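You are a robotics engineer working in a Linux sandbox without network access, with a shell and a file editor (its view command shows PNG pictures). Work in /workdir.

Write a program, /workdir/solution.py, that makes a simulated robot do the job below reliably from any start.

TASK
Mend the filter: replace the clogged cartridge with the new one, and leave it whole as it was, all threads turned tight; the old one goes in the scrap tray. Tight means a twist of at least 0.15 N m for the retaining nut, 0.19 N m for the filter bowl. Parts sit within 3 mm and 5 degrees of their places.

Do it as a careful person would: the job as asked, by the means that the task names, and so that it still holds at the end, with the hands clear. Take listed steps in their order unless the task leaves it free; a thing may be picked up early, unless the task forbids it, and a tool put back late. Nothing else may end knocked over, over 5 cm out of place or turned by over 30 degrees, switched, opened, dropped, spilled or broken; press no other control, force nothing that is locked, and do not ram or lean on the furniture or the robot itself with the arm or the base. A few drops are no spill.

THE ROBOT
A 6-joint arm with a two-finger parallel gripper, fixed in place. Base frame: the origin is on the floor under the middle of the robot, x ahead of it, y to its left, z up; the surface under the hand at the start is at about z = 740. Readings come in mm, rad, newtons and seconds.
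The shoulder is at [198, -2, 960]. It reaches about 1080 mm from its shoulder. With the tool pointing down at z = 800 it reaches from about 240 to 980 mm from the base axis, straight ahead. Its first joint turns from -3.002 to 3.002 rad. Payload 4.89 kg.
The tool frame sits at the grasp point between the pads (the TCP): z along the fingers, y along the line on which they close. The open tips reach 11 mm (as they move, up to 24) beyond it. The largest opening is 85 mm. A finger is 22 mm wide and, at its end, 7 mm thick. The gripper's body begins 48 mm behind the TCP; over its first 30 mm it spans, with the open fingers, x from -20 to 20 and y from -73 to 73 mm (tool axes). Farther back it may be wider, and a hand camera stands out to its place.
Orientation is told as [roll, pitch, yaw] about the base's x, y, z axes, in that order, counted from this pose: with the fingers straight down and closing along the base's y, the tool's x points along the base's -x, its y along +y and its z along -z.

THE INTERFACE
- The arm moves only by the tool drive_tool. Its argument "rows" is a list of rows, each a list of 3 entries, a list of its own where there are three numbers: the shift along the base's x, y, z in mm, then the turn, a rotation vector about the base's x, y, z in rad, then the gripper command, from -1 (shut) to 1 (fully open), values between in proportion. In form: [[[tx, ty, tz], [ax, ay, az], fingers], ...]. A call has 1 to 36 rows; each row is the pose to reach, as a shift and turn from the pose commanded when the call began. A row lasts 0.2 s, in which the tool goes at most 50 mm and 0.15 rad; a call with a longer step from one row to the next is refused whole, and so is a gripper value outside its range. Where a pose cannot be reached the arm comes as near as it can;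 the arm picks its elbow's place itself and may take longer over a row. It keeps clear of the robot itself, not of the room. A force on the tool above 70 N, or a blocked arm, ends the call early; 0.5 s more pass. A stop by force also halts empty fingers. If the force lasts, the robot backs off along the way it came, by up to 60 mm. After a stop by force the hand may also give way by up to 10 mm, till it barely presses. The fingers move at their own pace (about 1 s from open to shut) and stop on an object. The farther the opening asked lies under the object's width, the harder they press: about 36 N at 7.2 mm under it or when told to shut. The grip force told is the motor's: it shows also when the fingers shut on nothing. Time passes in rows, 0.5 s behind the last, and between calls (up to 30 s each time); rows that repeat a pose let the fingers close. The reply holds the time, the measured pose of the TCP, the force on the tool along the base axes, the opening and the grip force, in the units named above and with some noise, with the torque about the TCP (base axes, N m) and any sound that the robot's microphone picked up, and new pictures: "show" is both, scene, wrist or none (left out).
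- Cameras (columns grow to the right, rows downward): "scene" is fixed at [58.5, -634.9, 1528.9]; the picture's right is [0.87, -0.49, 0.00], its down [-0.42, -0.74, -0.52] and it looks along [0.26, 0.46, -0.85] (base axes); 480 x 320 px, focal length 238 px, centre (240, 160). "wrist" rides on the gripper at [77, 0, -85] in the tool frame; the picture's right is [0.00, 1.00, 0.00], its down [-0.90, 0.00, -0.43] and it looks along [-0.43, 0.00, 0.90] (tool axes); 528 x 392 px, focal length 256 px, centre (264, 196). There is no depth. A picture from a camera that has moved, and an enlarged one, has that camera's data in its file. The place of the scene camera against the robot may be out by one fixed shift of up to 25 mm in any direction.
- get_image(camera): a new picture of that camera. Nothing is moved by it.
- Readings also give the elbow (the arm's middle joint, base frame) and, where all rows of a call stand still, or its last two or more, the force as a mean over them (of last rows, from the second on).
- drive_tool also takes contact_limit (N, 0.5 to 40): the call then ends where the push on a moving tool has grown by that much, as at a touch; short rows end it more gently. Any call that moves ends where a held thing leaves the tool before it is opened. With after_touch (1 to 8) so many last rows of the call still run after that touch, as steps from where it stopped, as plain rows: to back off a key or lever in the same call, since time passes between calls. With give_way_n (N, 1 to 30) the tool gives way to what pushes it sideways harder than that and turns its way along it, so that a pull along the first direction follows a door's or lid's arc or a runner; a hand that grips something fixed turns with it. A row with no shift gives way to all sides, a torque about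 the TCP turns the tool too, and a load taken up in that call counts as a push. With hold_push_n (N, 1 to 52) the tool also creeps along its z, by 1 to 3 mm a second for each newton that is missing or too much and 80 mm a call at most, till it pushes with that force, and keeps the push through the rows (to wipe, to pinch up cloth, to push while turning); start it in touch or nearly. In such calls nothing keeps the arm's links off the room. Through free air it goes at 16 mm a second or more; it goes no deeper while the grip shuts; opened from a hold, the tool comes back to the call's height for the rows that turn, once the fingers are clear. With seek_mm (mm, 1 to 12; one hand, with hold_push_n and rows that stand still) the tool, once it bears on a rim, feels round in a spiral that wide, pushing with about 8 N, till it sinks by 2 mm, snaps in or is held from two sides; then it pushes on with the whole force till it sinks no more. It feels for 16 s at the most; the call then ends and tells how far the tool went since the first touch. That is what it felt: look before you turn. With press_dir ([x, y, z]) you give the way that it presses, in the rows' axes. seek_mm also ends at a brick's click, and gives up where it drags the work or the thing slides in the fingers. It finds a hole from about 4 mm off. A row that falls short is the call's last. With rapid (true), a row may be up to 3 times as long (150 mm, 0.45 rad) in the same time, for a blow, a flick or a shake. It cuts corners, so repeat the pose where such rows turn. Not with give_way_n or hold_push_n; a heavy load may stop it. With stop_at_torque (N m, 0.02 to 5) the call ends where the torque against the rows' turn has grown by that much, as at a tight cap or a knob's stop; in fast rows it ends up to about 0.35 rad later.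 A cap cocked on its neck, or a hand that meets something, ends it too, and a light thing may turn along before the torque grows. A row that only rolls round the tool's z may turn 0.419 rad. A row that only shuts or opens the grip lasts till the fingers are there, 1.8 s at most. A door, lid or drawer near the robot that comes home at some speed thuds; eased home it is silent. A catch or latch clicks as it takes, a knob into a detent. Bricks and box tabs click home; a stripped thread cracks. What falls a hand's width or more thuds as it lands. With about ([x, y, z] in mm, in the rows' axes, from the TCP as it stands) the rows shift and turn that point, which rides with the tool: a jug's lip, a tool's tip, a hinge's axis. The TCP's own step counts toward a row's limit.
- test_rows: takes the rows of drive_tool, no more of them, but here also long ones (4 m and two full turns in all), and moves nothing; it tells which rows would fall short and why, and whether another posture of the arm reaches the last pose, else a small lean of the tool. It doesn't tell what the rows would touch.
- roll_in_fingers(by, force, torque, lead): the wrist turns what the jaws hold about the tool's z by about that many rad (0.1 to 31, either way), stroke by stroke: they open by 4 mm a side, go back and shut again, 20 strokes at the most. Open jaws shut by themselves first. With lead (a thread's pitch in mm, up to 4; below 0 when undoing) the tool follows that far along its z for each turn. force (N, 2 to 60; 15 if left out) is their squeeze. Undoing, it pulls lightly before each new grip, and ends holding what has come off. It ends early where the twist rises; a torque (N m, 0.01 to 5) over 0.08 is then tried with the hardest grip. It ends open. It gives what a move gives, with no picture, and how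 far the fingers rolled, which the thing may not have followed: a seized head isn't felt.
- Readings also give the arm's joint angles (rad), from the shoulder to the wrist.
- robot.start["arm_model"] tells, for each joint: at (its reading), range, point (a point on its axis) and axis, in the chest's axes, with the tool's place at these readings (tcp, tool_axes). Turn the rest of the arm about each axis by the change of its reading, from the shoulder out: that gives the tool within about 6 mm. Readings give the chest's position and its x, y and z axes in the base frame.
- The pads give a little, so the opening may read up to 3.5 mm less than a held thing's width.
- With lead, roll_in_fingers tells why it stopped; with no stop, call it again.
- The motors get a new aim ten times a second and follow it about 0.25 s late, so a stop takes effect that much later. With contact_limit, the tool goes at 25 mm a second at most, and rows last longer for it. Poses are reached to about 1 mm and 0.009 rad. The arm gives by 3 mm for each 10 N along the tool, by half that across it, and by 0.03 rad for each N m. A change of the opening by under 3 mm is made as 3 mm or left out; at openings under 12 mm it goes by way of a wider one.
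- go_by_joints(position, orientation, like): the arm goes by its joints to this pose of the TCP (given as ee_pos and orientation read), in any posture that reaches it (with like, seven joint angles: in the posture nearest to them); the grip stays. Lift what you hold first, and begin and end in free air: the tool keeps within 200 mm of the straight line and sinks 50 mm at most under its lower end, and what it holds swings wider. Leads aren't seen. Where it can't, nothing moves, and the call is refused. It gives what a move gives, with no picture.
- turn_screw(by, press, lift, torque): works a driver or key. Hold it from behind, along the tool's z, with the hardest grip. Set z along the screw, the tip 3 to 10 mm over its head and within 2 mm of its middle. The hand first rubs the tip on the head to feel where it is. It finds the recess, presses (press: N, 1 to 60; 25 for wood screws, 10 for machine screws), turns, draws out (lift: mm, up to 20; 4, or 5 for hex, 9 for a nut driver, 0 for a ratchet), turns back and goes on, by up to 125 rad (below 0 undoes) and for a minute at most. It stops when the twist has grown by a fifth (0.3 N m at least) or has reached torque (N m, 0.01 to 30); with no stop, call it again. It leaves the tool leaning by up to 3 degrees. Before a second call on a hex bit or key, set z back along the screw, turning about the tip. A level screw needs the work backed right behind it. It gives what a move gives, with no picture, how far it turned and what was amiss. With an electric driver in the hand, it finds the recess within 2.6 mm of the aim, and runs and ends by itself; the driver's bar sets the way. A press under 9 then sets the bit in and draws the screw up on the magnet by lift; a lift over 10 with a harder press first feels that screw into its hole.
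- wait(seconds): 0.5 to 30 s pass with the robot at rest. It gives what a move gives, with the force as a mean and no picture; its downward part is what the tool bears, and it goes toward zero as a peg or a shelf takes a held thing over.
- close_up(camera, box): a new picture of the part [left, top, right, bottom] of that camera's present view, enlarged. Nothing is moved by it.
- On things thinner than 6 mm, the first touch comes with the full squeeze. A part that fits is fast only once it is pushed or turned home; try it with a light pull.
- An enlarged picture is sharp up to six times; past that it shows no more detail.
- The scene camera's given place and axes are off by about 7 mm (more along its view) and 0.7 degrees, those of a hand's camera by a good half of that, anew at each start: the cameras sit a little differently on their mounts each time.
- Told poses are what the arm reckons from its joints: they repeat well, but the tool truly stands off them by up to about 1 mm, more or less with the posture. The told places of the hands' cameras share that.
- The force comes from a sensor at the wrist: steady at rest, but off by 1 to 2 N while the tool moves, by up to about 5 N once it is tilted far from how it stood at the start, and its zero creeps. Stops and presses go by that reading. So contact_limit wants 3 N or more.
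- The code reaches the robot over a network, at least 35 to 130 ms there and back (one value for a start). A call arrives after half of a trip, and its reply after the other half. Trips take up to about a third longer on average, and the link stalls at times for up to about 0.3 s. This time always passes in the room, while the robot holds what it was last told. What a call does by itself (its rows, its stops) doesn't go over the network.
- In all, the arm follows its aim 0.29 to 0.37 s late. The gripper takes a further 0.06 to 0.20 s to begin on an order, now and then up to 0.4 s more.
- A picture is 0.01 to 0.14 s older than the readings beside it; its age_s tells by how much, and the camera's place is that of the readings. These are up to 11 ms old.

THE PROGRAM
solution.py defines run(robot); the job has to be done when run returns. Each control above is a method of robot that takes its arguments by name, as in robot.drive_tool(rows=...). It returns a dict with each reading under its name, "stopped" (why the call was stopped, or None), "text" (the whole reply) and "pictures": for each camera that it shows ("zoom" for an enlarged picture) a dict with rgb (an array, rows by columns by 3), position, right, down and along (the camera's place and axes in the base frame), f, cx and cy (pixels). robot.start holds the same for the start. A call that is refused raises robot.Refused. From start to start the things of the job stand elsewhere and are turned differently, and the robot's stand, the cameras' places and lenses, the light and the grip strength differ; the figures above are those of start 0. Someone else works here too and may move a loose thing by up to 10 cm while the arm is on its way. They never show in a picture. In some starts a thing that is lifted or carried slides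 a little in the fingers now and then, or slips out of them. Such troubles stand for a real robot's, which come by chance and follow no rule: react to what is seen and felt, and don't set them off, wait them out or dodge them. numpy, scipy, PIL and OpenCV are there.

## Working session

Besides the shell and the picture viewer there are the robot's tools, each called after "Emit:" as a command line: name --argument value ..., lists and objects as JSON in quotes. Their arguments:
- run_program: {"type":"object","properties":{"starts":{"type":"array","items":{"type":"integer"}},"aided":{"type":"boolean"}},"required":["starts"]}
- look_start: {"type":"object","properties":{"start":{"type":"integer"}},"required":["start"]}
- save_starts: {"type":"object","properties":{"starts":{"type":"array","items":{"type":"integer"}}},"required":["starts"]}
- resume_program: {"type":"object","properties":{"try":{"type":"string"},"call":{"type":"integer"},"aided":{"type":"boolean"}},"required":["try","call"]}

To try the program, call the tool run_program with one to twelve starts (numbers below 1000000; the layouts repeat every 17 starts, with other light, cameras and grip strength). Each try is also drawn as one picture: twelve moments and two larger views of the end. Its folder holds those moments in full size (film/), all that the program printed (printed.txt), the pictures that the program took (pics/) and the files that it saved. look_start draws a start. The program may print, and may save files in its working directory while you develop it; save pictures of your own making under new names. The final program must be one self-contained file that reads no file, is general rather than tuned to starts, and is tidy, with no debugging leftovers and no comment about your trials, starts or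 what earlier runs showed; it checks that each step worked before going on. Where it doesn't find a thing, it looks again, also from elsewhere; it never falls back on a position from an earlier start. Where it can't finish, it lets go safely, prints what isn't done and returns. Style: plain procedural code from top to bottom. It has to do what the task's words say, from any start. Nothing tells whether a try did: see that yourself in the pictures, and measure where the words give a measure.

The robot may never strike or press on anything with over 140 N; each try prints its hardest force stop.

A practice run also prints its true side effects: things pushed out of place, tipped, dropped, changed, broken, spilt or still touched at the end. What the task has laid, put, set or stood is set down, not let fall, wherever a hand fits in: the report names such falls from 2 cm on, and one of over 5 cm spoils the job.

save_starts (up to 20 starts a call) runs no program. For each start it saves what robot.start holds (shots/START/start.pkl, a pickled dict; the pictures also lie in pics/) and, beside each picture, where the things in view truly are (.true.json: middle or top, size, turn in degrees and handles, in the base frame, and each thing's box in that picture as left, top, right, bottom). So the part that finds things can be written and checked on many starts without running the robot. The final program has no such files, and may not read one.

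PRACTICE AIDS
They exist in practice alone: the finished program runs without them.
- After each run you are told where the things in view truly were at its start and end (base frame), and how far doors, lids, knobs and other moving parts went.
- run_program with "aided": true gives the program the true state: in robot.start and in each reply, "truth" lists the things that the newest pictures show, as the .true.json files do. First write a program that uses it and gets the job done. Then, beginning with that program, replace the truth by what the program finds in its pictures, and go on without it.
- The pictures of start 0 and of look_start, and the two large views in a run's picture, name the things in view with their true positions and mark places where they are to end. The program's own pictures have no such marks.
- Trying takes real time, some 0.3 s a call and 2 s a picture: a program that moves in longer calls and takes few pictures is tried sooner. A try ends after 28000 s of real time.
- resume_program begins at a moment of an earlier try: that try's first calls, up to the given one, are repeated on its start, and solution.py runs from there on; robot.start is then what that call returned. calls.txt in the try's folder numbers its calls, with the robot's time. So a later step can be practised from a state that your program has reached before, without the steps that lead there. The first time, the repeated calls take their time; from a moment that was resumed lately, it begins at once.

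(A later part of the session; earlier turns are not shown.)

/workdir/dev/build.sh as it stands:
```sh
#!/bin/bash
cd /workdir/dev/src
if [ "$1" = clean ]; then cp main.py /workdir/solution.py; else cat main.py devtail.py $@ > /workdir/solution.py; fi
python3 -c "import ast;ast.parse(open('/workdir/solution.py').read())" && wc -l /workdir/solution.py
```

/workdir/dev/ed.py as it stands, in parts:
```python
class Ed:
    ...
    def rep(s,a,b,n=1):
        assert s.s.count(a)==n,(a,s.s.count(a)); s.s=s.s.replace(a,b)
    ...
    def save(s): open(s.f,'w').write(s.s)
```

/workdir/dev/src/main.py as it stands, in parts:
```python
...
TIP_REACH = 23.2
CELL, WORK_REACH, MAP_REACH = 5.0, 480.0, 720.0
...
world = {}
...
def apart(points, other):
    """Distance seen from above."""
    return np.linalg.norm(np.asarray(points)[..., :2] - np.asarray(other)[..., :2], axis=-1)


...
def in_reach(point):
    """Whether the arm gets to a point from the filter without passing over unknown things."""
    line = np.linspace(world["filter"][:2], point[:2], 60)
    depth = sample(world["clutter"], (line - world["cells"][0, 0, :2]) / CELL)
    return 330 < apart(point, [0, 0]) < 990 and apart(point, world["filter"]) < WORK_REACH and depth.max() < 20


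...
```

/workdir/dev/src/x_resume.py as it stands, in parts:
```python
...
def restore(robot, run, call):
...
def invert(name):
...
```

```bash
cd /workdir/dev; sed -n 830,1204p src/main.py; cat src/devtail.py src/x_fault.py
```

```text
def stands_on_table(name):
    foot, axis = world["loose"][name]
    return axis[2] > 0.99 and underside(name, foot, axis) < 3


def lift_off(name, force):
    """Lifts a part that has just been gripped, taking care that it is free."""
    world["loose"].pop(name, None)
    world["lost at"] = arm["pose"][:3]
    if move(arm["pose"][:3] + 16 * UP, step=2, contact_limit=force):
        let_go(12)
        raise Trouble(f"the {name} does not come free")


def best_grip(name):
    """How to grip a loose part from above. A lying one is taken across if it can be, or else higher up or by its ends."""
    part = PARTS[name]
    foot, axis = world["loose"][name]
    steep, reach = axis[2] ** 2, part["grip"] - part["height"] / 2
    along = min(reach, 0.3 * part["height"])
    place = middle_of(name, foot, axis) + axis * axis[2] * along
    place = place + UP * (steep * (reach - along) + (1 - steep) * max(26.5 - part["radius"], 6))
    if steep > 0.95:
        return best_way(any_yaw(place, 2 * part["radius"] + 18), name)
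    ways = []
    for yaw in bearing(axis) + np.array([0, np.pi]):
        ways += [(place, reachable_yaw(yaw, place), 2 * part["radius"] + gap, 18 - gap) for gap in (18, 8)]
        if part["height"] > 60:
            ways.append((place + 14 * UP, reachable_yaw(yaw, place), 2 * part["radius"] + 12, 30))
        else:
            ways.append((place, reachable_yaw(yaw + np.pi / 2, place), max(part["height"], 2 * part["radius"]) + 12, 30))
    return best_way(ways, name)


def pick_up(name):
    """Grips a loose part from above, however it rests, and lifts it off."""
    foot, axis = world["loose"][name]
    _, place, yaw, arm["opening"] = best_grip(name)
    level = place[2] - world["table"]
    travel(place, yaw, max(safe_height(), level + 45))
    touch = feel_down(level, step=6)
    if touch is not None and touch > level + 12:
        raise Trouble(f"something is in the way of the {name}")
    if touch is not None:
        move(above(place, touch + 3))
    elif stands_on_table(name):
        offset = offset_from_grip(name)
        if offset is None or np.linalg.norm(offset) > 6:
            raise Trouble(f"the {name} is no longer where it was")
        move(above(measured()[0][:3] + offset, level))
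    close_on(name, foot + (arm["pose"][:3] - place) * [1, 1, 0], axis)
    lift_off(name, 15)


def set_down(floor=0):
    """Lowers the held part till it touches a floor about this high, and lets go. Returns whether that worked.

    After an early touch it is kept. Either something was in the way or it has slid down, as the next try will show.
    """
    expected = floor + hang()
    touch = feel_down(expected + 12, step=6)
    if touch is None:
        touch = feel_down(5)
    if touch is not None:
        arm["grasp"][0] -= (touch - expected) * UP @ arm["axes"]
        if touch < expected + 20:
            world["loose"][arm["holds"]] = held_pose()
            let_go()
    rise()
    return not arm["holds"]


def bring_over(spot, floor=0):
    """Carries the held part over a spot, with the hand turned so that it will have room down there."""
    travel(spot, best_way(any_yaw(above(spot, floor + hang()), arm["width"] + 16), arm["holds"])[2])


def park(name, shun=()):
    """Sets the held part down on a free spot of the table, well away from the points to shun."""
    tried = []
    for spot in free_spots(name):
        if len(tried) < 4 and all(apart(spot, other) > 70 for other in tried) and all(apart(spot, other) > 130 for other in shun):
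            tried.append(spot)
            bring_over(spot)
            if set_down():
                return
    raise Trouble(f"there is no free spot for the {name}")


def get_at(name):
    """Finds a part, and moves the guard or the bowl away if that leaves the hand no room to grip it."""
    find(name)
    for other in ("guard", "bowl"):
        point = middle_of(name, *world["loose"][name])
        close = other != name and other in world["loose"] and apart(middle_of(other, *world["loose"][other]), point) < 115
        if close and best_grip(name)[0] < 4:
            find(other)
            pick_up(other)
            park(other, [point])
            find(name)


def turn_over(name, yaw):
    """Grips a part with the hand leaning one way and sets it down with the hand leaning the other way.

    That is a quarter turn at most, which lays an inverted part on its side and stands a lying one up.
    The flat baffle is turned further, till it tips onto its face.
    """
    part = PARTS[name]
    foot, axis = world["loose"][name]
    middle, ahead = middle_of(name, foot, axis), heading(yaw)
    first, last = leans(name)
    share = min(np.arccos(max(axis[2], -1)) / (last - first), 1)
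    high = middle[2] - world["table"]
    high_after = part["radius"] if axis[2] < -0.99 else part["height"] / 2
    back = 10 if name == "baffle" else max(21 - high_after, 0) * share
    level = max(27.2, 2 * high - 20)
    arm["opening"] = 2 * part["radius"] + 18
    travel(middle - back * ahead, yaw)
    move(tilt=first * share)
    touch = feel_down(level, step=4)
    if touch is not None and touch > level + 5:
        raise Trouble(f"something is in the way of the {name}")
    if touch is not None:
        move(arm["pose"][:3] + 3 * UP)
    close_on(name, foot, axis)
    lift_off(name, 15)
    move(above(arm["pose"], 100))
    move(tilt=last * share)
    move(arm["pose"][:3] + (middle - middle_of(name, *held_pose())) * [1, 1, 0])
    set_down()


def stand_up(name):
    """Finds a part and, if it has fallen, gets it to stand upright on the table again."""
    for _ in range(7):
        get_at(name)
        if stands_on_table(name):
            return
        foot, axis = world["loose"][name]
        spot, yaw = turning_place(name)
        in_place = apart(middle_of(name, foot, axis), spot) < 25 and underside(name, foot, axis) < 3
        if in_place and axis[2] < -0.99:
            turn_over(name, yaw)
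        elif in_place and np.cos(bearing(-axis) - yaw) > 0.9:
            turn_over(name, wrapped(bearing(-axis), yaw))
        else:
            pick_up(name)
            travel(spot, yaw if abs(axis[2]) > 0.97 else reachable_yaw(arm["pose"][3] + yaw - bearing(-axis), spot))
            set_down()
        free_hand()
    raise Trouble(f"the {name} does not stay upright")


# ---------------------------------------------------------------- threads

def stroke(name, lift, sense, turn=0.13, **limits):
    """Grips a threaded part that is `lift` over its seat and turns it once, following the thread.

    A sense of 1 undoes it and -1 does it up. Returns the angle turned and whether a limit ended the turn.
    """
    part = PARTS[name]
    usual = bearing(world["filter"])
    place = above(world["filter"], part["seat"] + lift + part["grip"])
    move(place, usual - 1.35 * sense, 0.0)
    close_on(name)
    if sense < 0:
        move(place - 0.6 * UP)
    start = measured()[0][3]
    stopped = move(arm["pose"][:3] + UP * sense * part["pitch"] * 2.7 / (2 * np.pi), usual + 1.35 * sense, turn=turn, **limits)
    return abs(measured()[0][3] - start), stopped


def unscrew(name, lift):
    """Turns a part till a light pull lifts it. It is then left in the fingers."""
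    part = PARTS[name]
    for _ in range(int(2 * np.pi * part["thread"] / part["pitch"] / 2.7) + 9):
        angle, _ = stroke(name, lift, 1)
        lift = min(lift + angle * part["pitch"] / (2 * np.pi), part["thread"])
        place, before = arm["pose"][:3], measured()[0][2]
        move(place + 4 * UP)
        if measured()[0][2] - before > 2.2:
            return
        move(place)
        let_go(12)
    raise Trouble(f"the {name} does not come off its thread")


def screw_down(name, lift):
    """Turns a part down till the twist holds on a fresh grip too, then gives it a last snug turn."""
    part = PARTS[name]
    per_rad = part["pitch"] / (2 * np.pi)
    check, final = part["tight"]
    stopped = False
    for _ in range(int(part["thread"] / per_rad / 2.7) + 9):
        slowly = stopped or lift < 4.5 * per_rad
        held_before = stopped
        angle, stopped = stroke(name, max(lift, 0), -1, 0.05 if slowly else 0.13, stop_at_torque=check)
        let_go(12)
        lift -= angle * per_rad
        if held_before and stopped and angle < 0.4:
            stroke(name, max(lift, 0), -1, 0.04, stop_at_torque=final)
            let_go(12)
            return
    raise Trouble(f"the {name} does not get tight")


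# ---------------------------------------------------------------- the job

def take_off(name, lift):
    """Grips a part on the filter, frees it and lifts it clear."""
    part = PARTS[name]
    arm["opening"] = 2 * part["radius"] + 14
    travel(world["filter"])
    if feel_down(part["seat"] + lift + part["grip"], step=5) is not None:
        raise Trouble(f"something is in the way of the {name}")
    if part["thread"]:
        unscrew(name, lift)
    else:
        close_on(name)
    lift_off(name, 38 if name == "guard" else 12)
    move(above(world["filter"], safe_height()), step=5)


def put_on(name):
    """Lowers the held part onto the filter till it bears on its seat or its thread, and lets go of it there."""
    part = PARTS[name]
    rest = part["seat"] + part["grip"] + (1.5 if name == "guard" else part["thread"])
    travel(world["filter"])
    offset = offset_from_grip(name)
    if offset is None or np.linalg.norm(offset) > 3:
        raise Trouble(f"the {name} has shifted in the fingers")
    move(above(world["filter"] - offset, safe_height()))
    touch = feel_down(rest + 8, force=6, step=4)
    if touch is None:
        touch = feel_down(rest - 7, force=6)
    if touch is not None and touch > rest + 1.5:
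        touch = seek()
    if touch is None or touch > rest + 3:
        raise Trouble(f"the {name} did not go onto the filter")
    let_go(12)
    world["fitted"].add(name)


def snap_guard():
    """Presses the guard home, and feels whether it then sits as low as it did at first."""
    for force in (24, 30, 32):
        travel(world["filter"])
        touch_guard(force)
        if touch_guard(4) < 0.6:
            return
    raise Trouble("the guard does not snap home")


def view_of_tray():
    """Looks at the tray from over it, finding it again if it has been moved."""
    view = look_from(world["tray"].mean(0), 215)
    if see_tray(view):
        return view
    find_tray()
    return look_from(world["tray"].mean(0), 215)


def in_tray(name):
    """Looks whether a part is inside the tray's rim."""
    view = view_of_tray()
    points = [unproject(view, pixel, 20) for pixel in patches(view, name)]
    return any(cv2.pointPolygonTest(world["tray"], tuple(point[:2]), True) > 8 for point in points)


def scrap(name):
    """Sets a part down in the middle of the tray, picking it up first if it has fallen."""
    if not arm["holds"]:
        get_at(name)
        pick_up(name)
    view_of_tray()
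    bring_over(world["tray"].mean(0), TRAY_FLOOR)
    if not (set_down(TRAY_FLOOR) and in_tray(name)):
        raise Trouble(f"the {name} is not in the tray")


def size_up(_):
    """One try at finding and measuring the filter and all that is round it."""
    pictures = find_filter()
    measure_filter()
    world["lost at"] = world["filter"]
    map_table(pictures)


def strip(name):
    """One try at getting a part off the filter: onto the table, or into the tray if it is the old cartridge."""
    lift = None if name in world["loose"] else height_on_filter(name)
    if lift is not None:
        take_off(name, float(np.clip(lift, 0, PARTS[name]["thread"])))
    world["fitted"].discard(name)
    if name != "old cartridge":
        free_hand()
        stand_up(name)
    elif arm["holds"] or world["failures"] < 4 or not in_tray(name):
        scrap(name)


def build(name):
    """One try at getting a part from the table onto its seat, and tight if it has a thread."""
    part = PARTS[name]
    lift = None if name in world["loose"] else height_on_filter(name)
    if lift is None:
        world["fitted"].discard(name)
        stand_up(name)
        pick_up(name)
        put_on(name)
        lift = part["thread"]
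    world["fitted"].add(name)
    if part["thread"]:
        screw_down(name, float(np.clip(lift, 0, part["thread"])))
    if name == "guard":
        snap_guard()
    lift = height_on_filter(name)
    if lift is None or lift > 2.8:
        raise Trouble(f"the {name} is not on its seat")


def free_hand():
    """Leaves a held part on the filter if it is still on there, or else stands it on the table."""
    if arm["holds"] in world["fitted"]:
        let_go(12)
    rise()
    if arm["holds"]:
        park(arm["holds"])


def keep_trying(step, name):
    world["failures"] = 0
    while True:
        try:
            free_hand()
            return step(name)
        except (Trouble, arm["robot"].Refused) as trouble:
            world["failures"] += 1
            if world["failures"] > 8:
                raise
            print(f"Trying again: {trouble}.")


def withdraw():
    """Sets down whatever is still held and takes the hand well clear."""
    with suppress(Trouble):
        free_hand()
    with suppress(Trouble):
        if arm["holds"]:
            feel_down(20, step=3)
            let_go(12)
        travel(arm["pose"][:3], height=300)


def run(robot):
    arm.update(robot=robot, reading=robot.start, pose=np.zeros(5), opening=85, holds=None)
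    arm["pose"], arm["axes"] = measured()
    lens = view_of(robot.start["pictures"]["wrist"], np.zeros(6))
    arm["lens"] = dict(lens, eye=(lens["eye"] - arm["pose"][:3]) @ arm["axes"], axes=arm["axes"].T @ lens["axes"])
    world.clear()
    world.update(table=ROUGH_TABLE, correction=np.zeros(6), grey=np.full(3, 110.0), loose={}, failures=0,
                 fitted={"guard", "bowl", "nut", "baffle", "old cartridge"})
    to_do = [(size_up, "filter")]
    to_do += [(strip, name) for name in ("guard", "bowl", "nut", "baffle", "old cartridge")]
    to_do += [(build, name) for name in ("new cartridge", "baffle", "nut", "bowl", "guard")]
    try:
        while to_do:
            keep_trying(*to_do[0])
            to_do.pop(0)
        print("The filter has its new cartridge and is whole and tight; the old one is in the tray.")
    except (Trouble, robot.Refused) as trouble:
        verbs = {size_up: "measuring", strip: "taking off", build: "fitting"}
        print(f"Stopped because {trouble}. Not done: {', '.join(f'{verbs[step]} the {name}' for step, name in to_do)}.")
    withdraw()


# ======== development only ========
import pickle, time, traceback
LOG = open('log.txt', 'w')
def log(*a): print(*a, file=LOG, flush=True)
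np.set_printoptions(precision=2, suppress=True, linewidth=200)
TRUE = {'guard': 'bowl guard', 'bowl': 'filter bowl', 'nut': 'retaining nut', 'baffle': 'baffle', 'old cartridge': 'clogged cartridge', 'new cartridge': 'cartridge'}
DEV = dict(n=0, depth=0, truth={})
class Spy:
    def __init__(s, r): s.r = r; s.start = r.start; s.Refused = r.Refused
    def __getattr__(s, k):
        f = getattr(s.r, k)
        def g(**kw):
            r = f(**kw); DEV['n'] += 1
            pad = f"{DEV['n']:4d} " + '  ' * DEV['depth']
            if r.get('pictures'):
                pic = list(r['pictures'].values())[0]
                pickle.dump(dict(pic=pic, truth=r.get('truth'), world={a: b for a, b in world.items() if a not in ('cells', 'clutter')},
                                 r={a: b for a, b in arm['reading'].items() if a != 'pictures'}, holds=arm['holds']), open(f"p{DEV['n']:04d}.pkl", 'wb'))
                log(pad + k, kw.get('box', ''))
            elif 'ee_pos' in r:
                rows = kw.get('rows', [])
                log(pad + f"{k[:5]} n{len(rows)} t{r['time']} p{r['ee_pos']} o{r['orientation']} F{r['force']} Tz{r['ft_torque'][2]} w{r['grip_width']} g{r['grasp_force']}",
                    {a: b for a, b in kw.items() if a != 'rows'} or '', (r['stopped'] or '')[:70], [l for l in r['text'].split('\n') if 'sound' in l or 'hear' in l] or '')
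            for t in r.get('truth') or []:
                if 'centre' in t:
                    key = (tuple(t['centre']), t['tilt'])
                    held = arm['holds'] and TRUE[arm['holds']] == t['name']
                    if held and 'ee_pos' in arm['reading']:
                        rr = r if 'ee_pos' in r else arm['reading']
                        A = Rotation.from_euler('xyz', rr['orientation']).as_matrix() @ FINGERS_DOWN
                        rel = (np.array(t['centre']) - rr['ee_pos']) @ A
                        p = PARTS[arm['holds']]; rel[2] -= p['grip'] - p['height'] / 2
                        if abs(rel).max() > 1.8 or t['tilt'] > 1: log(pad + '   HELD', t['name'], rel, 'tilt', t['tilt'])
                    elif DEV['truth'].get(t['name']) != key:
                        log(pad + '   TRUTH', t['name'], t['centre'], 'yaw', t['yaw'], 'tilt', t['tilt'])
                    DEV['truth'][t['name']] = key
            return r
        return g
def short(v):
    if isinstance(v, dict): return 'view'
    if isinstance(v, (list, tuple)): return '(' + ','.join(short(x) for x in v[:4]) + ')'
    if isinstance(v, (float, np.floating)): return f'{v:.2f}'
    return str(v)[:60]
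def traced(name, quiet=False):
    f = globals()[name]
    def g(*a, **kw):
        pad = '     ' + '  ' * DEV['depth']
        if not quiet: log(pad + '> ' + name, ' '.join(short(x) for x in a))
        DEV['depth'] += 1
        try: r = f(*a, **kw)
        except Exception as e:
            log(pad + '! ' + name, repr(e)); raise
        finally: DEV['depth'] -= 1
        if r is not None: log(pad + '< ' + name, short(a[1]) if name == 'fit' else '', short(r))
        if name == 'solve_camera': log(pad + 'CAL', world['filter'], world['correction'][:3], np.degrees(world['correction'][3:]))
        if name == 'map_table': pickle.dump(world, open('world.pkl', 'wb'))
        return r
    globals()[name] = g
for _n in ('find_filter survey measure_filter solve_camera map_table find examine resting_pose find_tray height_on_filter offset_from_grip pick_up set_down park '
           'get_at stand_up turn_over turning_place seek snap_guard touch_guard free_hand quarter_turn stroke unscrew screw_down take_off put_on scrap in_tray strip build withdraw').split():
    if _n in globals(): traced(_n)
for _n in 'fit guard_sightings see_tray shows_colour best_way feel_down'.split():
    if _n in globals(): traced(_n, True)
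_run = run
def run(robot):
    t0 = time.process_time()
    try: _run(Spy(robot))
    except Exception: print(traceback.format_exc()[-1200:])
    print('calls', DEV['n'], 'cpu', round(time.process_time() - t0))
import random
FAULT = dict(plan=None, step=None, moves=0)
_move, _keep = move, keep_trying
def keep_trying(step, name):
    if step is size_up: return _keep(step, name)
    if FAULT['plan'] is None:
        rnd = FAULT['rnd'] = random.Random(int(world['correction'][0] * 1e6))
        jobs = [(s, n) for s in (0, 1) for n in ('guard', 'bowl', 'nut', 'baffle', ('old cartridge', 'new cartridge')[s])]
        FAULT['plan'] = {job: (rnd.choice((0, 1, 1)), rnd.uniform(0.25, 1)) for job in rnd.sample(jobs, 2) + [(rnd.choice((0, 1)), 'guard')]}
    FAULT.update(step=(int(step is build), name), moves=0)
    return _keep(step, name)
def move(place=None, yaw=None, tilt=None, step=35.0, turn=0.13, **limits):
    job = FAULT['step']
    if arm['holds'] and job in (FAULT['plan'] or {}) and not limits and place is not None and np.linalg.norm(place - arm['pose'][:3]) > 30:
        k, part = FAULT['plan'][job]
        if FAULT['moves'] == k:
            del FAULT['plan'][job]
            _move(arm['pose'][:3] + part * (place - arm['pose'][:3]), step=step)
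            print('FAULT', job, np.round(arm['pose'][:3] - above(world['filter'], 0)), 'call', DEV['n']); log('FAULT')
            set_fingers(arm['width'] + 6); set_fingers(0); check_grip()
        FAULT['moves'] += 1
    return _move(place, yaw, tilt, step, turn, **limits)
```

```bash
cd /workdir; ls runs | tail -8; grep -n "turn_over\|FAULT\|Trying" runs/026_start29/log.txt | head -80; cat runs/026_start29/printed.txt
```

```text
025_start28
025_start29
026_start21
026_start24
026_start25
026_start26
026_start29
026_start30
555:FAULT
734:         > turn_over baffle 1.21
821:         > turn_over baffle 1.21
908:         > turn_over baffle 1.21
999:         > turn_over baffle 1.21
1086:         > turn_over baffle 1.21
1174:         > turn_over baffle 1.21
1261:         > turn_over baffle 1.21
1353:         > turn_over baffle 1.21
1441:         > turn_over baffle 1.21
1528:         > turn_over baffle 1.21
1620:         > turn_over baffle 1.21
1708:         > turn_over baffle 1.21
1796:         > turn_over baffle 1.21
1883:         > turn_over baffle 1.21
2283:FAULT
FAULT (1, 'baffle') [-11.  -3. 178.] call 258
Trying again: the baffle slipped out of the fingers.
Trying again: the baffle does not stay upright.
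Trying again: the baffle does not stay upright.
Trying again: the baffle does not stay upright.
Trying again: the baffle does not stay upright.
FAULT (1, 'guard') [ -40. -141.  203.] call 1074
Trying again: the guard slipped out of the fingers.
The filter has its new cartridge and is whole and tight; the old one is in the tray.
calls 1110 cpu 121
```

```bash
cd /workdir; sed -n 700,910p runs/026_start29/log.txt | cut -c1-220 | grep -v "fit \|best_way" | head -150
```

```text
 315     drive n11 t765.7 p[488.9, 442.9, 918.2] o[0.002, -0.004, 0.534] F[-0.3, 0.0, -1.1] Tz-0.03 w32.3 g33.9   
 315        HELD baffle [-0.04 -0.01  1.35] tilt 180
 316     drive n9 t768.3 p[335.6, 484.2, 918.1] o[0.0, -0.002, 1.213] F[0.2, 0.3, -0.4] Tz-0.02 w32.3 g33.5   
 316        HELD baffle [0.44 0.49 0.25] tilt 180
         > set_down 
 317         drive n24 t774.9 p[335.9, 484.5, 781.1] o[0.0, -0.002, 1.213] F[-0.8, 0.4, 0.7] Tz0.0 w32.3 g33.8 {'contact_limit': 4}  
 317            HELD baffle [-0.46  0.08  1.25] tilt 180
 318         drive n1 t775.9 p[335.9, 484.5, 781.2] o[0.0, -0.002, 1.213] F[-0.7, 0.2, 0.8] Tz0.0 w32.3 g34.0 {'contact_limit': 4}  
 318            HELD baffle [-0.46  0.08  0.35] tilt 180
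 319         drive n20 t778.3 p[335.9, 484.5, 769.3] o[0.0, -0.002, 1.213] F[-0.3, -0.2, 0.9] Tz0.0 w32.3 g33.8 {'contact_limit': 4} stopped in row 9: the force on the tool changed by as much as was aske 
 319            HELD baffle [-0.46  0.08  0.45] tilt 180
           < feel_down  28.80
 320       drive n3 t780.2 p[335.9, 484.5, 769.3] o[0.0, -0.002, 1.213] F[-0.4, -0.2, 0.7] Tz0.0 w48.3 g0.0   
 320          TRUTH baffle [335.0, 485.0, 745.0] yaw -29.0 tilt 180
 321       drive n7 t782.4 p[335.7, 484.2, 915.4] o[0.0, -0.002, 1.213] F[-0.3, -0.2, -0.2] Tz-0.02 w48.3 g0.0   
         < set_down  True
         > free_hand 
         > get_at baffle
           > find baffle
             > examine baffle [335.91 484.2  746.15]
 322           drive n11 t785.4 p[335.7, 484.2, 915.3] o[0.0, -0.002, 2.367] F[-0.7, 0.0, 0.0] Tz-0.03 w85.3 g0.0   
 323           get_image 
               > resting_pose view [265.   158.34] baffle
 324             close_up [221, 125, 312, 193]
               < resting_pose  ([336.21 483.96 751.8 ],[ 0.  0. -1.])
             < examine  True
         > turning_place baffle
         < turning_place  ([335.91 484.2  765.5 ],1.21)
         > turn_over baffle 1.21
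 329       drive n11 t792.1 p[332.7, 474.9, 915.2] o[0.0, -0.003, 1.216] F[-0.5, 0.8, 0.0] Tz-0.02 w51.2 g0.1   
 330       drive n9 t794.7 p[333.0, 475.0, 915.3] o[0.004, -0.78, 1.211] F[-1.6, 0.6, 0.3] Tz-0.19 w51.2 g0.1   
 331         drive n24 t800.4 p[333.0, 474.7, 819.6] o[0.004, -0.778, 1.211] F[-1.5, 0.4, -0.3] Tz-0.15 w51.2 g0.1 {'contact_limit': 4}  
 332         drive n15 t804.2 p[333.0, 474.8, 767.0] o[0.004, -0.778, 1.211] F[-3.0, 1.1, 0.2] Tz-0.33 w51.2 g0.1 {'contact_limit': 4}  
 333       drive n3 t806.2 p[333.0, 474.8, 767.2] o[0.004, -0.778, 1.211] F[-2.5, 1.1, 0.4] Tz-0.28 w32.3 g33.9   
 333          TRUTH baffle [336.0, 485.0, 746.0] yaw -30.0 tilt 180
 334       drive n11 t809.3 p[333.0, 474.7, 783.5] o[0.004, -0.778, 1.211] F[-2.1, 0.5, -0.7] Tz-0.25 w32.3 g33.5 {'contact_limit': 15}  
 334          HELD baffle [ 7.47  0.73 -0.02] tilt 180
 335       drive n4 t810.9 p[332.6, 474.5, 840.7] o[0.004, -0.778, 1.211] F[-2.2, 0.9, -0.5] Tz-0.27 w32.3 g33.5   
 335          HELD baffle [7.38 0.42 0.35] tilt 180
 336       drive n18 t815.3 p[332.1, 474.7, 840.9] o[-0.017, 1.269, 1.202] F[1.2, 1.6, 0.3] Tz-0.02 w32.3 g33.7   
 336          HELD baffle [7.36 0.7  0.46] tilt 63
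 337       drive n3 t816.8 p[344.8, 506.3, 840.5] o[0.002, 1.271, 1.211] F[1.5, 2.0, 0.0] Tz-0.02 w32.3 g33.9   
 337          HELD baffle [ 7.83 -0.01  0.8 ] tilt 63
           > set_down 
 338           drive n14 t820.7 p[344.8, 506.3, 772.3] o[0.002, 1.269, 1.211] F[1.0, 2.3, -0.7] Tz0.05 w32.3 g34.3 {'contact_limit': 4}  
 338              HELD baffle [ 8.07 -0.01  0.72] tilt 63
 339           drive n16 t822.6 p[345.1, 506.5, 765.4] o[-0.002, 1.262, 1.208] F[1.8, 3.2, -2.3] Tz0.02 w32.3 g33.4 {'contact_limit': 4} stopped in row 6: the force on the tool changed by as much as was aske 
 339              HELD baffle [7.95 0.57 0.08] tilt 63
             < feel_down  24.90
 340         drive n3 t824.4 p[345.0, 506.3, 765.7] o[0.002, 1.267, 1.211] F[1.0, 1.6, 0.2] Tz0.0 w48.1 g0.0   
 340            TRUTH baffle [331.0, 457.0, 745.0] yaw -24.0 tilt 180
 341         drive n10 t827.2 p[344.4, 506.0, 875.9] o[0.002, 1.269, 1.211] F[1.2, 1.1, 0.1] Tz-0.03 w48.1 g0.0   
 342         drive n12 t830.5 p[344.2, 506.0, 876.0] o[-0.002, 0.0, 1.211] F[0.2, 0.2, 0.4] Tz-0.01 w48.1 g0.1   
 343         drive n4 t832.1 p[344.5, 506.1, 916.1] o[-0.002, 0.002, 1.211] F[-0.3, -0.3, -0.2] Tz-0.03 w48.1 g0.0   
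           < set_down  True
         > free_hand 
         > get_at baffle
           > find baffle
             > examine baffle [336.21 483.96 761.56]
 344           drive n11 t835.1 p[335.9, 483.9, 916.2] o[-0.003, -0.001, 2.365] F[-0.1, 0.7, 0.2] Tz-0.03 w85.3 g0.0   
 345           get_image 
               > resting_pose view [288.58 142.35] baffle
 346             close_up [245, 110, 336, 178]
               < resting_pose  ([331.4  456.46 751.8 ],[ 0.  0. -1.])
             < examine  True
         > turning_place baffle
         < turning_place  ([335.91 484.2  765.5 ],1.21)
         > pick_up baffle
 351       drive n13 t842.0 p[330.9, 456.5, 916.0] o[0.002, -0.004, 0.941] F[-0.3, 0.3, 0.2] Tz-0.02 w51.2 g0.1   
 352         drive n24 t848.5 p[331.5, 457.0, 775.5] o[0.002, -0.002, 0.941] F[0.3, -0.1, 0.6] Tz0.0 w51.2 g0.0 {'contact_limit': 4}  
 353         drive n3 t850.0 p[331.6, 457.2, 769.2] o[0.002, -0.004, 0.941] F[-1.3, -0.3, 0.3] Tz0.0 w51.2 g0.0 {'contact_limit': 4}  
 354       drive n3 t852.1 p[331.6, 457.2, 769.3] o[0.002, -0.004, 0.941] F[-1.7, -0.4, 0.7] Tz-0.01 w31.9 g33.3   
 354          TRUTH baffle [331.0, 457.0, 746.0] yaw -24.0 tilt 180
 355       drive n11 t855.1 p[331.2, 456.9, 785.4] o[0.002, -0.004, 0.941] F[-0.6, 0.7, -0.8] Tz-0.03 w31.9 g33.9 {'contact_limit': 15}  
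 355          HELD baffle [0.13 0.17 1.55] tilt 180
 356     drive n11 t858.1 p[331.2, 456.8, 918.2] o[0.002, -0.004, 0.941] F[-0.6, -0.4, -0.7] Tz-0.03 w31.9 g34.2   
 356        HELD baffle [0.05 0.23 1.35] tilt 180
 357     drive n5 t860.0 p[336.2, 484.2, 918.3] o[0.0, 0.0, 1.211] F[-0.9, -1.0, -0.1] Tz-0.01 w31.9 g33.6   
 357        HELD baffle [0.26 0.12 1.45] tilt 180
         > set_down 
 358         drive n24 t866.5 p[335.9, 484.3, 781.3] o[0.0, 0.0, 1.211] F[-0.2, 0.3, 0.7] Tz0.0 w31.9 g33.4 {'contact_limit': 4}  
 358            HELD baffle [0.6  0.74 1.45] tilt 180
 359         drive n1 t867.6 p[335.9, 484.3, 781.4] o[0.0, 0.0, 1.211] F[0.1, 0.1, 0.9] Tz0.01 w31.9 g34.0 {'contact_limit': 4}  
 359            HELD baffle [0.6  0.74 1.55] tilt 180
 360         drive n20 t870.0 p[335.9, 484.2, 769.4] o[0.0, 0.0, 1.211] F[-0.3, -0.2, 1.6] Tz-0.01 w31.9 g34.2 {'contact_limit': 4} stopped in row 9: the force on the tool changed by as much as was aske 
 360            HELD baffle [0.5  0.77 1.55] tilt 180
           < feel_down  28.90
 361       drive n3 t871.8 p[335.9, 484.2, 769.4] o[0.0, 0.0, 1.211] F[-0.4, -0.5, 1.4] Tz-0.01 w48.1 g0.0   
 362       drive n7 t874.0 p[335.7, 484.3, 915.5] o[0.0, 0.0, 1.211] F[0.8, -0.8, -0.1] Tz-0.02 w48.1 g0.1   
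         < set_down  True
         > free_hand 
         > get_at baffle
           > find baffle
             > examine baffle [335.91 484.2  746.15]
 363           drive n11 t877.1 p[335.7, 484.3, 915.4] o[0.002, 0.0, 2.363] F[-0.3, 0.1, -0.4] Tz-0.02 w85.3 g0.0   
 364           get_image 
               > resting_pose view [265.59 158.24] baffle
 365             close_up [221, 125, 313, 193]
               < resting_pose  ([335.83 483.19 751.8 ],[ 0.  0. -1.])
             < examine  True
         > turning_place baffle
         < turning_place  ([335.91 484.2  765.5 ],1.21)
         > turn_over baffle 1.21
 370       drive n11 t883.3 p[332.4, 474.2, 915.2] o[0.0, -0.004, 1.211] F[0.0, 0.7, 0.6] Tz-0.01 w51.2 g0.1   
 371       drive n9 t885.9 p[332.0, 473.4, 915.9] o[-0.002, -0.782, 1.215] F[-2.1, 0.9, -0.6] Tz-0.25 w51.2 g0.0   
 372         drive n24 t891.5 p[332.3, 473.6, 819.6] o[-0.002, -0.782, 1.216] F[-2.1, 0.0, -0.1] Tz-0.21 w51.2 g0.0 {'contact_limit': 4}  
 373         drive n15 t895.4 p[332.3, 473.5, 767.9] o[-0.002, -0.782, 1.216] F[-1.8, -0.1, 0.7] Tz-0.16 w51.2 g0.2 {'contact_limit': 4}  
 374       drive n3 t897.4 p[332.3, 473.5, 768.0] o[-0.002, -0.782, 1.215] F[-2.1, -0.2, 1.1] Tz-0.19 w31.9 g34.0   
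 374          TRUTH baffle [336.0, 484.0, 746.0] yaw -8.0 tilt 180
 375       drive n11 t900.5 p[332.3, 473.3, 783.1] o[-0.002, -0.782, 1.216] F[-1.9, 0.6, -0.6] Tz-0.23 w31.9 g33.9 {'contact_limit': 15}  
 375          HELD baffle [7.54 0.29 0.81] tilt 180
 376       drive n4 t902.1 p[332.3, 473.8, 840.0] o[-0.002, -0.782, 1.216] F[-2.7, 0.6, -1.3] Tz-0.3 w31.9 g33.7   
 376          HELD baffle [7.81 0.12 0.4 ] tilt 180
 377       drive n18 t906.6 p[332.3, 474.2, 840.7] o[-0.006, 1.266, 1.211] F[0.9, 1.5, -0.5] Tz0.04 w31.9 g34.2   
 377          HELD baffle [8.07 0.33 1.79] tilt 63
 378       drive n3 t908.0 p[344.3, 505.1, 840.4] o[-0.006, 1.265, 1.21] F[1.0, 0.7, -0.4] Tz-0.02 w31.9 g34.0   
 378          HELD baffle [8.35 0.34 1.6 ] tilt 63
           > set_down 
 379           drive n14 t912.0 p[344.1, 505.4, 772.3] o[-0.007, 1.265, 1.211] F[1.3, 2.0, 0.0] Tz0.02 w31.9 g33.9 {'contact_limit': 4}  
 379              HELD baffle [8.23 0.44 0.88] tilt 63
 380           drive n16 t914.0 p[344.3, 505.3, 766.2] o[-0.005, 1.259, 1.211] F[0.8, 0.9, 3.7] Tz-0.01 w31.9 g33.9 {'contact_limit': 4} stopped in row 7: the force on the tool changed by as much as was aske 
 380              HELD baffle [8.74 0.27 1.67] tilt 63
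             < feel_down  25.70
 381         drive n3 t915.8 p[344.0, 505.0, 765.6] o[-0.003, 1.265, 1.215] F[0.5, 0.9, 2.8] Tz0.07 w48.1 g0.1   
 381            TRUTH baffle [325.0, 456.0, 745.0] yaw -5.0 tilt 180
 382         drive n10 t918.6 p[344.1, 505.5, 874.1] o[-0.008, 1.272, 1.208] F[1.0, 2.6, 0.0] Tz0.05 w48.1 g0.0   
 383         drive n12 t921.9 p[343.9, 505.5, 874.6] o[-0.002, 0.0, 1.213] F[-0.2, -1.0, 0.1] Tz-0.02 w48.1 g0.1   
 384         drive n4 t923.5 p[344.0, 505.3, 914.3] o[-0.002, 0.0, 1.211] F[-0.2, -0.5, -0.3] Tz-0.03 w48.1 g0.1   
           < set_down  True
         > free_hand 
         > get_at baffle
           > find baffle
             > examine baffle [335.83 483.19 761.56]
 385           drive n11 t926.5 p[335.8, 483.3, 914.5] o[-0.003, -0.002, 2.365] F[-0.1, 0.0, -0.8] Tz-0.01 w84.8 g0.1   
 386           get_image 
               > resting_pose view [292.99 146.38] baffle
 387             close_up [249, 114, 341, 182]
               < resting_pose  ([325.35 455.46 751.8 ],[ 0.  0. -1.])
             < examine  True
         > turning_place baffle
         < turning_place  ([335.91 484.2  765.5 ],1.21)
         > pick_up baffle
 392       drive n13 t934.0 p[324.9, 455.3, 914.5] o[0.001, -0.004, 0.949] F[-0.2, 0.0, 0.3] Tz-0.01 w50.8 g0.0   
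 393         drive n24 t940.4 p[325.3, 456.0, 773.4] o[0.002, -0.004, 0.951] F[-1.4, 0.2, 0.8] Tz-0.01 w50.8 g0.1 {'contact_limit': 4}  
 394         drive n3 t941.9 p[325.5, 456.0, 768.5] o[0.002, -0.004, 0.951] F[-0.8, -0.4, 0.6] Tz-0.01 w50.8 g0.1 {'contact_limit': 4}  
 395       drive n3 t943.9 p[325.6, 456.1, 768.4] o[0.002, -0.004, 0.951] F[-1.0, -0.2, 0.4] Tz0.0 w32.8 g33.2   
 395          TRUTH baffle [325.0, 456.0, 746.0] yaw -5.0 tilt 180
 396       drive n11 t947.0 p[325.7, 455.8, 783.6] o[0.002, -0.004, 0.951] F[-0.6, 0.0, 0.0] Tz-0.02 w32.8 g34.4 {'contact_limit': 15}  
 396          HELD baffle [ 0.33  0.64 -0.25] tilt 180
 397     drive n11 t950.0 p[325.2, 455.3, 916.7] o[0.002, -0.004, 0.951] F[-0.8, -0.3, 0.0] Tz-0.02 w32.8 g34.3   
```

```bash
cd /workdir; for f in $(grep -l "turn_over baffle" runs/*/log.txt); do echo == $f; grep -A22 "turn_over baffle" $f | grep "turn_over\|HELD.*tilt [0-9][0-9]$\|feel_down\|TRUTH baffle" | cut -c1-100 | awk '{$1=$1};1' | head -24; done; sed -n 1883,1915p runs/026_start29/log.txt | cut -c1-170
```

```text
== runs/023_start14/log.txt
> turn_over baffle -1.91
26 TRUTH baffle [253.0, -582.0, 746.0] yaw 113.0 tilt 0
< feel_down 42.90
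== runs/024_start14/log.txt
> turn_over baffle -2.73
< feel_down 24.80
34 TRUTH baffle [141.0, -622.0, 745.0] yaw -129.0 tilt 180
> turn_over baffle -2.73
49 TRUTH baffle [141.0, -621.0, 746.0] yaw -130.0 tilt 180
52 HELD baffle [ 9.39 -0.08 0.26] tilt 63
53 HELD baffle [ 9.23 -0.04 0.41] tilt 63
54 HELD baffle [9.1 0.24 0.32] tilt 63
55 HELD baffle [8.66 0.53 0.09] tilt 63
< feel_down 26.00
56 TRUTH baffle [126.0, -629.0, 745.0] yaw 11.0 tilt 0
== runs/025_start29/log.txt
> turn_over baffle -1.16
233 TRUTH baffle [331.0, 411.0, 746.0] yaw 118.0 tilt 180
236 HELD baffle [ 9.49 -0.43 0.21] tilt 62
237 HELD baffle [ 8.59 0.12 -0.32] tilt 63
238 HELD baffle [ 9.19 0.18 -0.41] tilt 63
239 HELD baffle [9.48 0.16 0.05] tilt 63
< feel_down 25.40
240 TRUTH baffle [342.0, 386.0, 745.0] yaw -74.0 tilt 0
== runs/026_start29/log.txt
> turn_over baffle 1.21
333 TRUTH baffle [336.0, 485.0, 746.0] yaw -30.0 tilt 180
336 HELD baffle [7.36 0.7 0.46] tilt 63
337 HELD baffle [ 7.83 -0.01 0.8 ] tilt 63
338 HELD baffle [ 8.07 -0.01 0.72] tilt 63
339 HELD baffle [7.95 0.57 0.08] tilt 63
< feel_down 24.90
340 TRUTH baffle [331.0, 457.0, 745.0] yaw -24.0 tilt 180
> turn_over baffle 1.21
374 TRUTH baffle [336.0, 484.0, 746.0] yaw -8.0 tilt 180
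377 HELD baffle [8.07 0.33 1.79] tilt 63
378 HELD baffle [8.35 0.34 1.6 ] tilt 63
379 HELD baffle [8.23 0.44 0.88] tilt 63
380 HELD baffle [8.74 0.27 1.67] tilt 63
< feel_down 25.70
381 TRUTH baffle [325.0, 456.0, 745.0] yaw -5.0 tilt 180
> turn_over baffle 1.21
418 HELD baffle [8.95 0.45 0.33] tilt 63
419 HELD baffle [8.19 0.08 0.09] tilt 63
420 HELD baffle [ 8.54 0.12 -0.12] tilt 63
421 HELD baffle [8.65 0.16 0.64] tilt 63
< feel_down 26.30
422 TRUTH baffle [326.0, 453.0, 745.0] yaw 10.0 tilt 180
> turn_over baffle 1.21
         > turn_over baffle 1.21
 862       drive n11 t1985.7 p[333.3, 474.6, 915.5] o[-0.002, -0.007, 1.213] F[-0.9, -1.1, 0.7] Tz-0.02 w51.2 g0.1   
 863       drive n9 t1988.3 p[333.1, 474.7, 915.2] o[-0.002, -0.778, 1.211] F[-3.3, -0.5, -0.2] Tz-0.3 w51.2 g0.1   
 864         drive n24 t1994.0 p[332.8, 474.4, 819.9] o[-0.002, -0.777, 1.211] F[-3.3, 0.0, -0.4] Tz-0.3 w51.2 g0.0 {'contact_limit': 4}  
 865         drive n15 t1997.8 p[332.9, 475.1, 767.4] o[-0.002, -0.777, 1.211] F[-4.2, -0.1, -0.5] Tz-0.39 w51.2 g0.0 {'contact_limit': 4}  
 866       drive n3 t1999.8 p[332.9, 475.0, 767.5] o[0.0, -0.777, 1.211] F[-4.3, -0.2, 0.1] Tz-0.39 w32.3 g34.0   
 866          TRUTH baffle [336.0, 484.0, 746.0] yaw -131.0 tilt 180
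 867       drive n11 t2002.9 p[333.3, 474.9, 783.5] o[-0.002, -0.777, 1.211] F[-3.5, -0.4, -0.8] Tz-0.35 w32.3 g33.8 {'contact_limit': 15}  
 867          HELD baffle [ 8.32  0.72 -0.88] tilt 180
 868       drive n4 t2004.5 p[332.6, 474.6, 840.7] o[-0.002, -0.777, 1.211] F[-3.6, -0.2, -0.8] Tz-0.35 w32.3 g33.5   
 868          HELD baffle [ 8.09  0.17 -0.37] tilt 180
 869       drive n18 t2009.0 p[332.6, 474.7, 840.4] o[-0.003, 1.269, 1.215] F[-0.2, 0.7, 0.0] Tz0.15 w32.3 g34.0   
 869          HELD baffle [7.79 0.22 0.15] tilt 63
 870       drive n3 t2010.5 p[345.0, 506.7, 840.7] o[-0.003, 1.267, 1.215] F[0.0, 0.3, -0.4] Tz0.1 w32.3 g33.4   
 870          HELD baffle [8.54 0.6  0.05] tilt 63
           > set_down 
 871           drive n14 t2014.4 p[344.5, 506.5, 772.2] o[-0.003, 1.267, 1.215] F[-0.5, 0.7, 0.5] Tz0.2 w32.3 g33.8 {'contact_limit': 4}  
 871              HELD baffle [ 7.96  0.2  -0.14] tilt 63
 872           drive n16 t2016.3 p[344.2, 506.3, 766.2] o[-0.002, 1.264, 1.215] F[-0.4, 0.0, 2.2] Tz0.1 w32.3 g34.1 {'contact_limit': 4} stopped in row 6: the force on th
 872              HELD baffle [ 8.22 -0.38  0.45] tilt 63
             < feel_down  25.70
 873         drive n3 t2018.2 p[344.5, 506.6, 765.7] o[-0.002, 1.263, 1.216] F[0.0, 0.9, 0.4] Tz0.11 w48.3 g0.1   
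 873            TRUTH baffle [346.0, 495.0, 745.0] yaw 85.0 tilt 0
 874         drive n10 t2021.0 p[344.5, 506.3, 875.2] o[-0.002, 1.263, 1.216] F[0.2, 0.9, -0.3] Tz0.08 w48.3 g0.1   
 875         drive n12 t2024.2 p[344.2, 506.4, 875.1] o[-0.002, -0.003, 1.215] F[-1.4, -0.1, -0.2] Tz-0.01 w48.3 g0.1   
 876         drive n4 t2025.9 p[344.4, 506.0, 914.7] o[-0.002, -0.003, 1.215] F[-1.6, -0.6, -1.0] Tz-0.01 w48.3 g0.0   
           < set_down  True
         > free_hand 
       ! stand_up Trouble('the baffle does not stay upright')
     ! build Trouble('the baffle does not stay upright')
     > free_hand 
     > build baffle
       > stand_up baffle
```

```bash
cd /workdir/dev; cat src/x_resume.py src/x_drop.py ed.py; grep -n -B2 -A12 "af worn\|dropped" ../runs/026_start26/*.txt | grep -v log.txt | head -40; ls ../runs/026_start26 | grep -v pkl
```

```text
import glob
def restore(robot, run, call):
    arm.update(robot=robot, reading=robot.start, pose=np.zeros(5), opening=85, holds=None)
    arm["pose"][3] = bearing(robot.start['ee_pos'])
    arm["pose"], arm["axes"] = measured()
    fs = sorted(glob.glob(f'/workdir/runs/{run}/p0*.pkl'))
    D = [pickle.load(open(f, 'rb')) for f in fs if int(f[-8:-4]) <= call]
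    world.update(D[-1]['world']); world['failures'] = 0
    d = D[0]; A = Rotation.from_euler('xyz', d['r']['orientation']).as_matrix() @ FINGERS_DOWN
    lens = view_of(d['pic'], np.zeros(6))
    arm["lens"] = dict(lens, eye=(lens["eye"] - d['r']['ee_pos']) @ A, axes=A.T @ lens["axes"])
    global find
    f, find = find, lambda *a: None
    tray = world['tray']; map_table([d['pic'] for d in D[:4]]); find = f; world['tray'] = tray
def truth_of(name):
    for t in arm['robot'].get_image(camera='wrist')['truth']:
        if t['name'] == TRUE[name]: return f"{np.round(np.array(t['centre']) - above(world['filter'], 0))} tilt {t['tilt']}"
def recover(name):
    n = DEV['n']
    for k in range(2):
        try:
            world['failures'] = k; free_hand(); stand_up(name); print('| up', truth_of(name), DEV['n'] - n); return True
        except Trouble as t:
            print('| FAIL', t, truth_of(name), end=' ')
    print()
def drop(name, height=None, tilt=0.0, at=None):
    try:
        stand_up(name); spot, yaw = turning_place(name); pick_up(name)
    except Trouble as t:
        print('skip', name, t); return
    travel(spot if at is None else world['filter'] + at, yaw)
    move(tilt=tilt)
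    if height: move(above(arm['pose'], height))
    let_go(); world['lost at'] = arm['pose'][:3]; rise()
    travel(world['lost at'], height=250)
    print('drop', name, height, tilt, '->', truth_of(name), end=' ')
    return recover(name)
def invert(name):
    stand_up(name); spot, yaw = turning_place(name); pick_up(name); travel(spot, yaw); set_down(); find(name)
    for k in range(1 if name == 'baffle' else 2):
        foot, axis = world['loose'][name]
        world['loose'][name] = foot + axis * PARTS[name]['height'], -axis
        turn_over(name, yaw)
        foot, axis = world['loose'][name]
        world['loose'][name] = foot + axis * PARTS[name]['height'], -axis
    world['lost at'] = middle_of(name, *world['loose'].pop(name))
    travel(world['lost at'], height=250)
    print('invert', name, '->', truth_of(name), end=' ')
    return recover(name)
def away(name):
    if name in world['loose'] and stands_on_table(name): pick_up(name); park(name)
def _run(robot):
    restore(robot, '021_start14', 225)
    invert('baffle'); away('baffle')
    invert('nut'); away('nut')
    drop('new cartridge', 45, 1.0); away('new cartridge')
    invert('guard'); away('guard')
    drop('bowl', 70, 1.0)
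class Ed:
    def __init__(s,f='/workdir/dev/src/main.py'): s.f=f; s.s=open(f).read()
    def rep(s,a,b,n=1):
        assert s.s.count(a)==n,(a,s.s.count(a)); s.s=s.s.replace(a,b)
    def cut(s,start,end,new):
        i=s.s.index(start); j=s.s.index(end,i); s.s=s.s[:i]+new+s.s[j:]
    def save(s): open(s.f,'w').write(s.s)
calls.txt
film
film.png
log.txt
pics
printed.txt
solution.py
```

```bash
cd /workdir/dev; cp src/main.py src/main_v3.py; python3 - <<'E'
from ed import Ed
e=Ed()
e.rep('''    return (-0.78, 1.27) if name''','''    return (-0.78, 1.19) if name''')
e.rep('''    back = 10 if name == "baffle" else max(21 - high_after, 0) * share
    level = max(27.2, 2 * high - 20)
''','''    back = 14 if name == "baffle" else max(21 - high_after, 0) * share
    level = max(TIP_REACH * np.cos(first * share) - FINGER_WIDTH / 2 * np.sin(first * share) + 1.6, 2 * high - 20)
''')
e.rep('TIP_REACH = 23.2\n','TIP_REACH, FINGER_WIDTH = 23.2, 22.0\n')
e.rep('''apart(point, world["filter"]) < WORK_REACH and depth.max() < 20''','''apart(point, world["filter"]) < MAP_REACH - 20 and depth.max() < 20''')
e.rep('''        if not (480 < apart(spot, [0, 0]) < 900 and in_reach(spot) and (apart(things, spot) - things[:, 2]).min() > 70):
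            continue
''','''        handy = 480 < apart(spot, [0, 0]) < 900 and apart(spot, world["filter"]) < WORK_REACH
        if not (handy and in_reach(spot) and (apart(things, spot) - things[:, 2]).min() > 70):
            continue
''')
e.save()
E
cat > src/x_drop.py <<'E'
def _run(robot):
    restore(robot, '021_start14', 225)
    for k in range(5): invert('baffle')
E
./build.sh x_resume.py x_drop.py
```

```text
1331 /workdir/solution.py
```

Emit:
resume_program --try "021_start14" --call 225 --aided true

```text
start 14: the program ran to its end; ended at 1357 s after 344 calls; force stops 0; side effects: none; picture: runs/027_start14/film.png
truly, at the start (base frame, mm): cartridge middle [348.0, -585.0, 757.0], turned 100.0 degrees; filter bowl middle [520.0, -700.0, 840.0], turned 180.0 degrees; bowl guard middle [520.0, -700.0, 836.0], turned 180.0 degrees; clogged cartridge middle [520.0, -700.0, 824.0], turned 180.0 degrees; scrap tray top [276.0, -750.0, 744.0], turned -155.0 degrees
truly, at the end (base frame, mm): cartridge middle [348.0, -585.0, 757.0], turned 100.0 degrees; baffle middle [124.0, -623.0, 745.0], turned -60.0 degrees; filter bowl middle [560.0, -560.0, 790.0], turned -40.0 degrees; bowl guard middle [441.0, -581.0, 786.0], turned -179.0 degrees; clogged cartridge middle [276.0, -750.0, 761.0], turned 164.0 degrees; scrap tray top [276.0, -750.0, 744.0], turned -155.0 degrees; scrap tray middle [276.0, -750.0, 752.0], turned -155.0 degrees
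invert baffle -> [-371.   88.   12.] tilt 116 | up [-371.   86.    4.] tilt 0 45
invert baffle -> [-380.   77.    4.] tilt 180 | up [-391.   75.    4.] tilt 0 26
invert baffle -> [-378.   79.    4.] tilt 180 | up [-390.   77.    4.] tilt 0 26
invert baffle -> [-382.   82.    4.] tilt 180 | up [-391.   77.    4.] tilt 0 26
invert baffle -> [-384.   82.    4.] tilt 180 | up [-395.   76.    4.] tilt 0 26
calls 344 cpu 44
```

```bash
cd /workdir/dev; ./build.sh clean; python3 -m pyflakes ../solution.py; awk 'length>135' ../solution.py | wc -l
```

```text
1205 /workdir/solution.py
1
python3.13: No module named pyflakes
```

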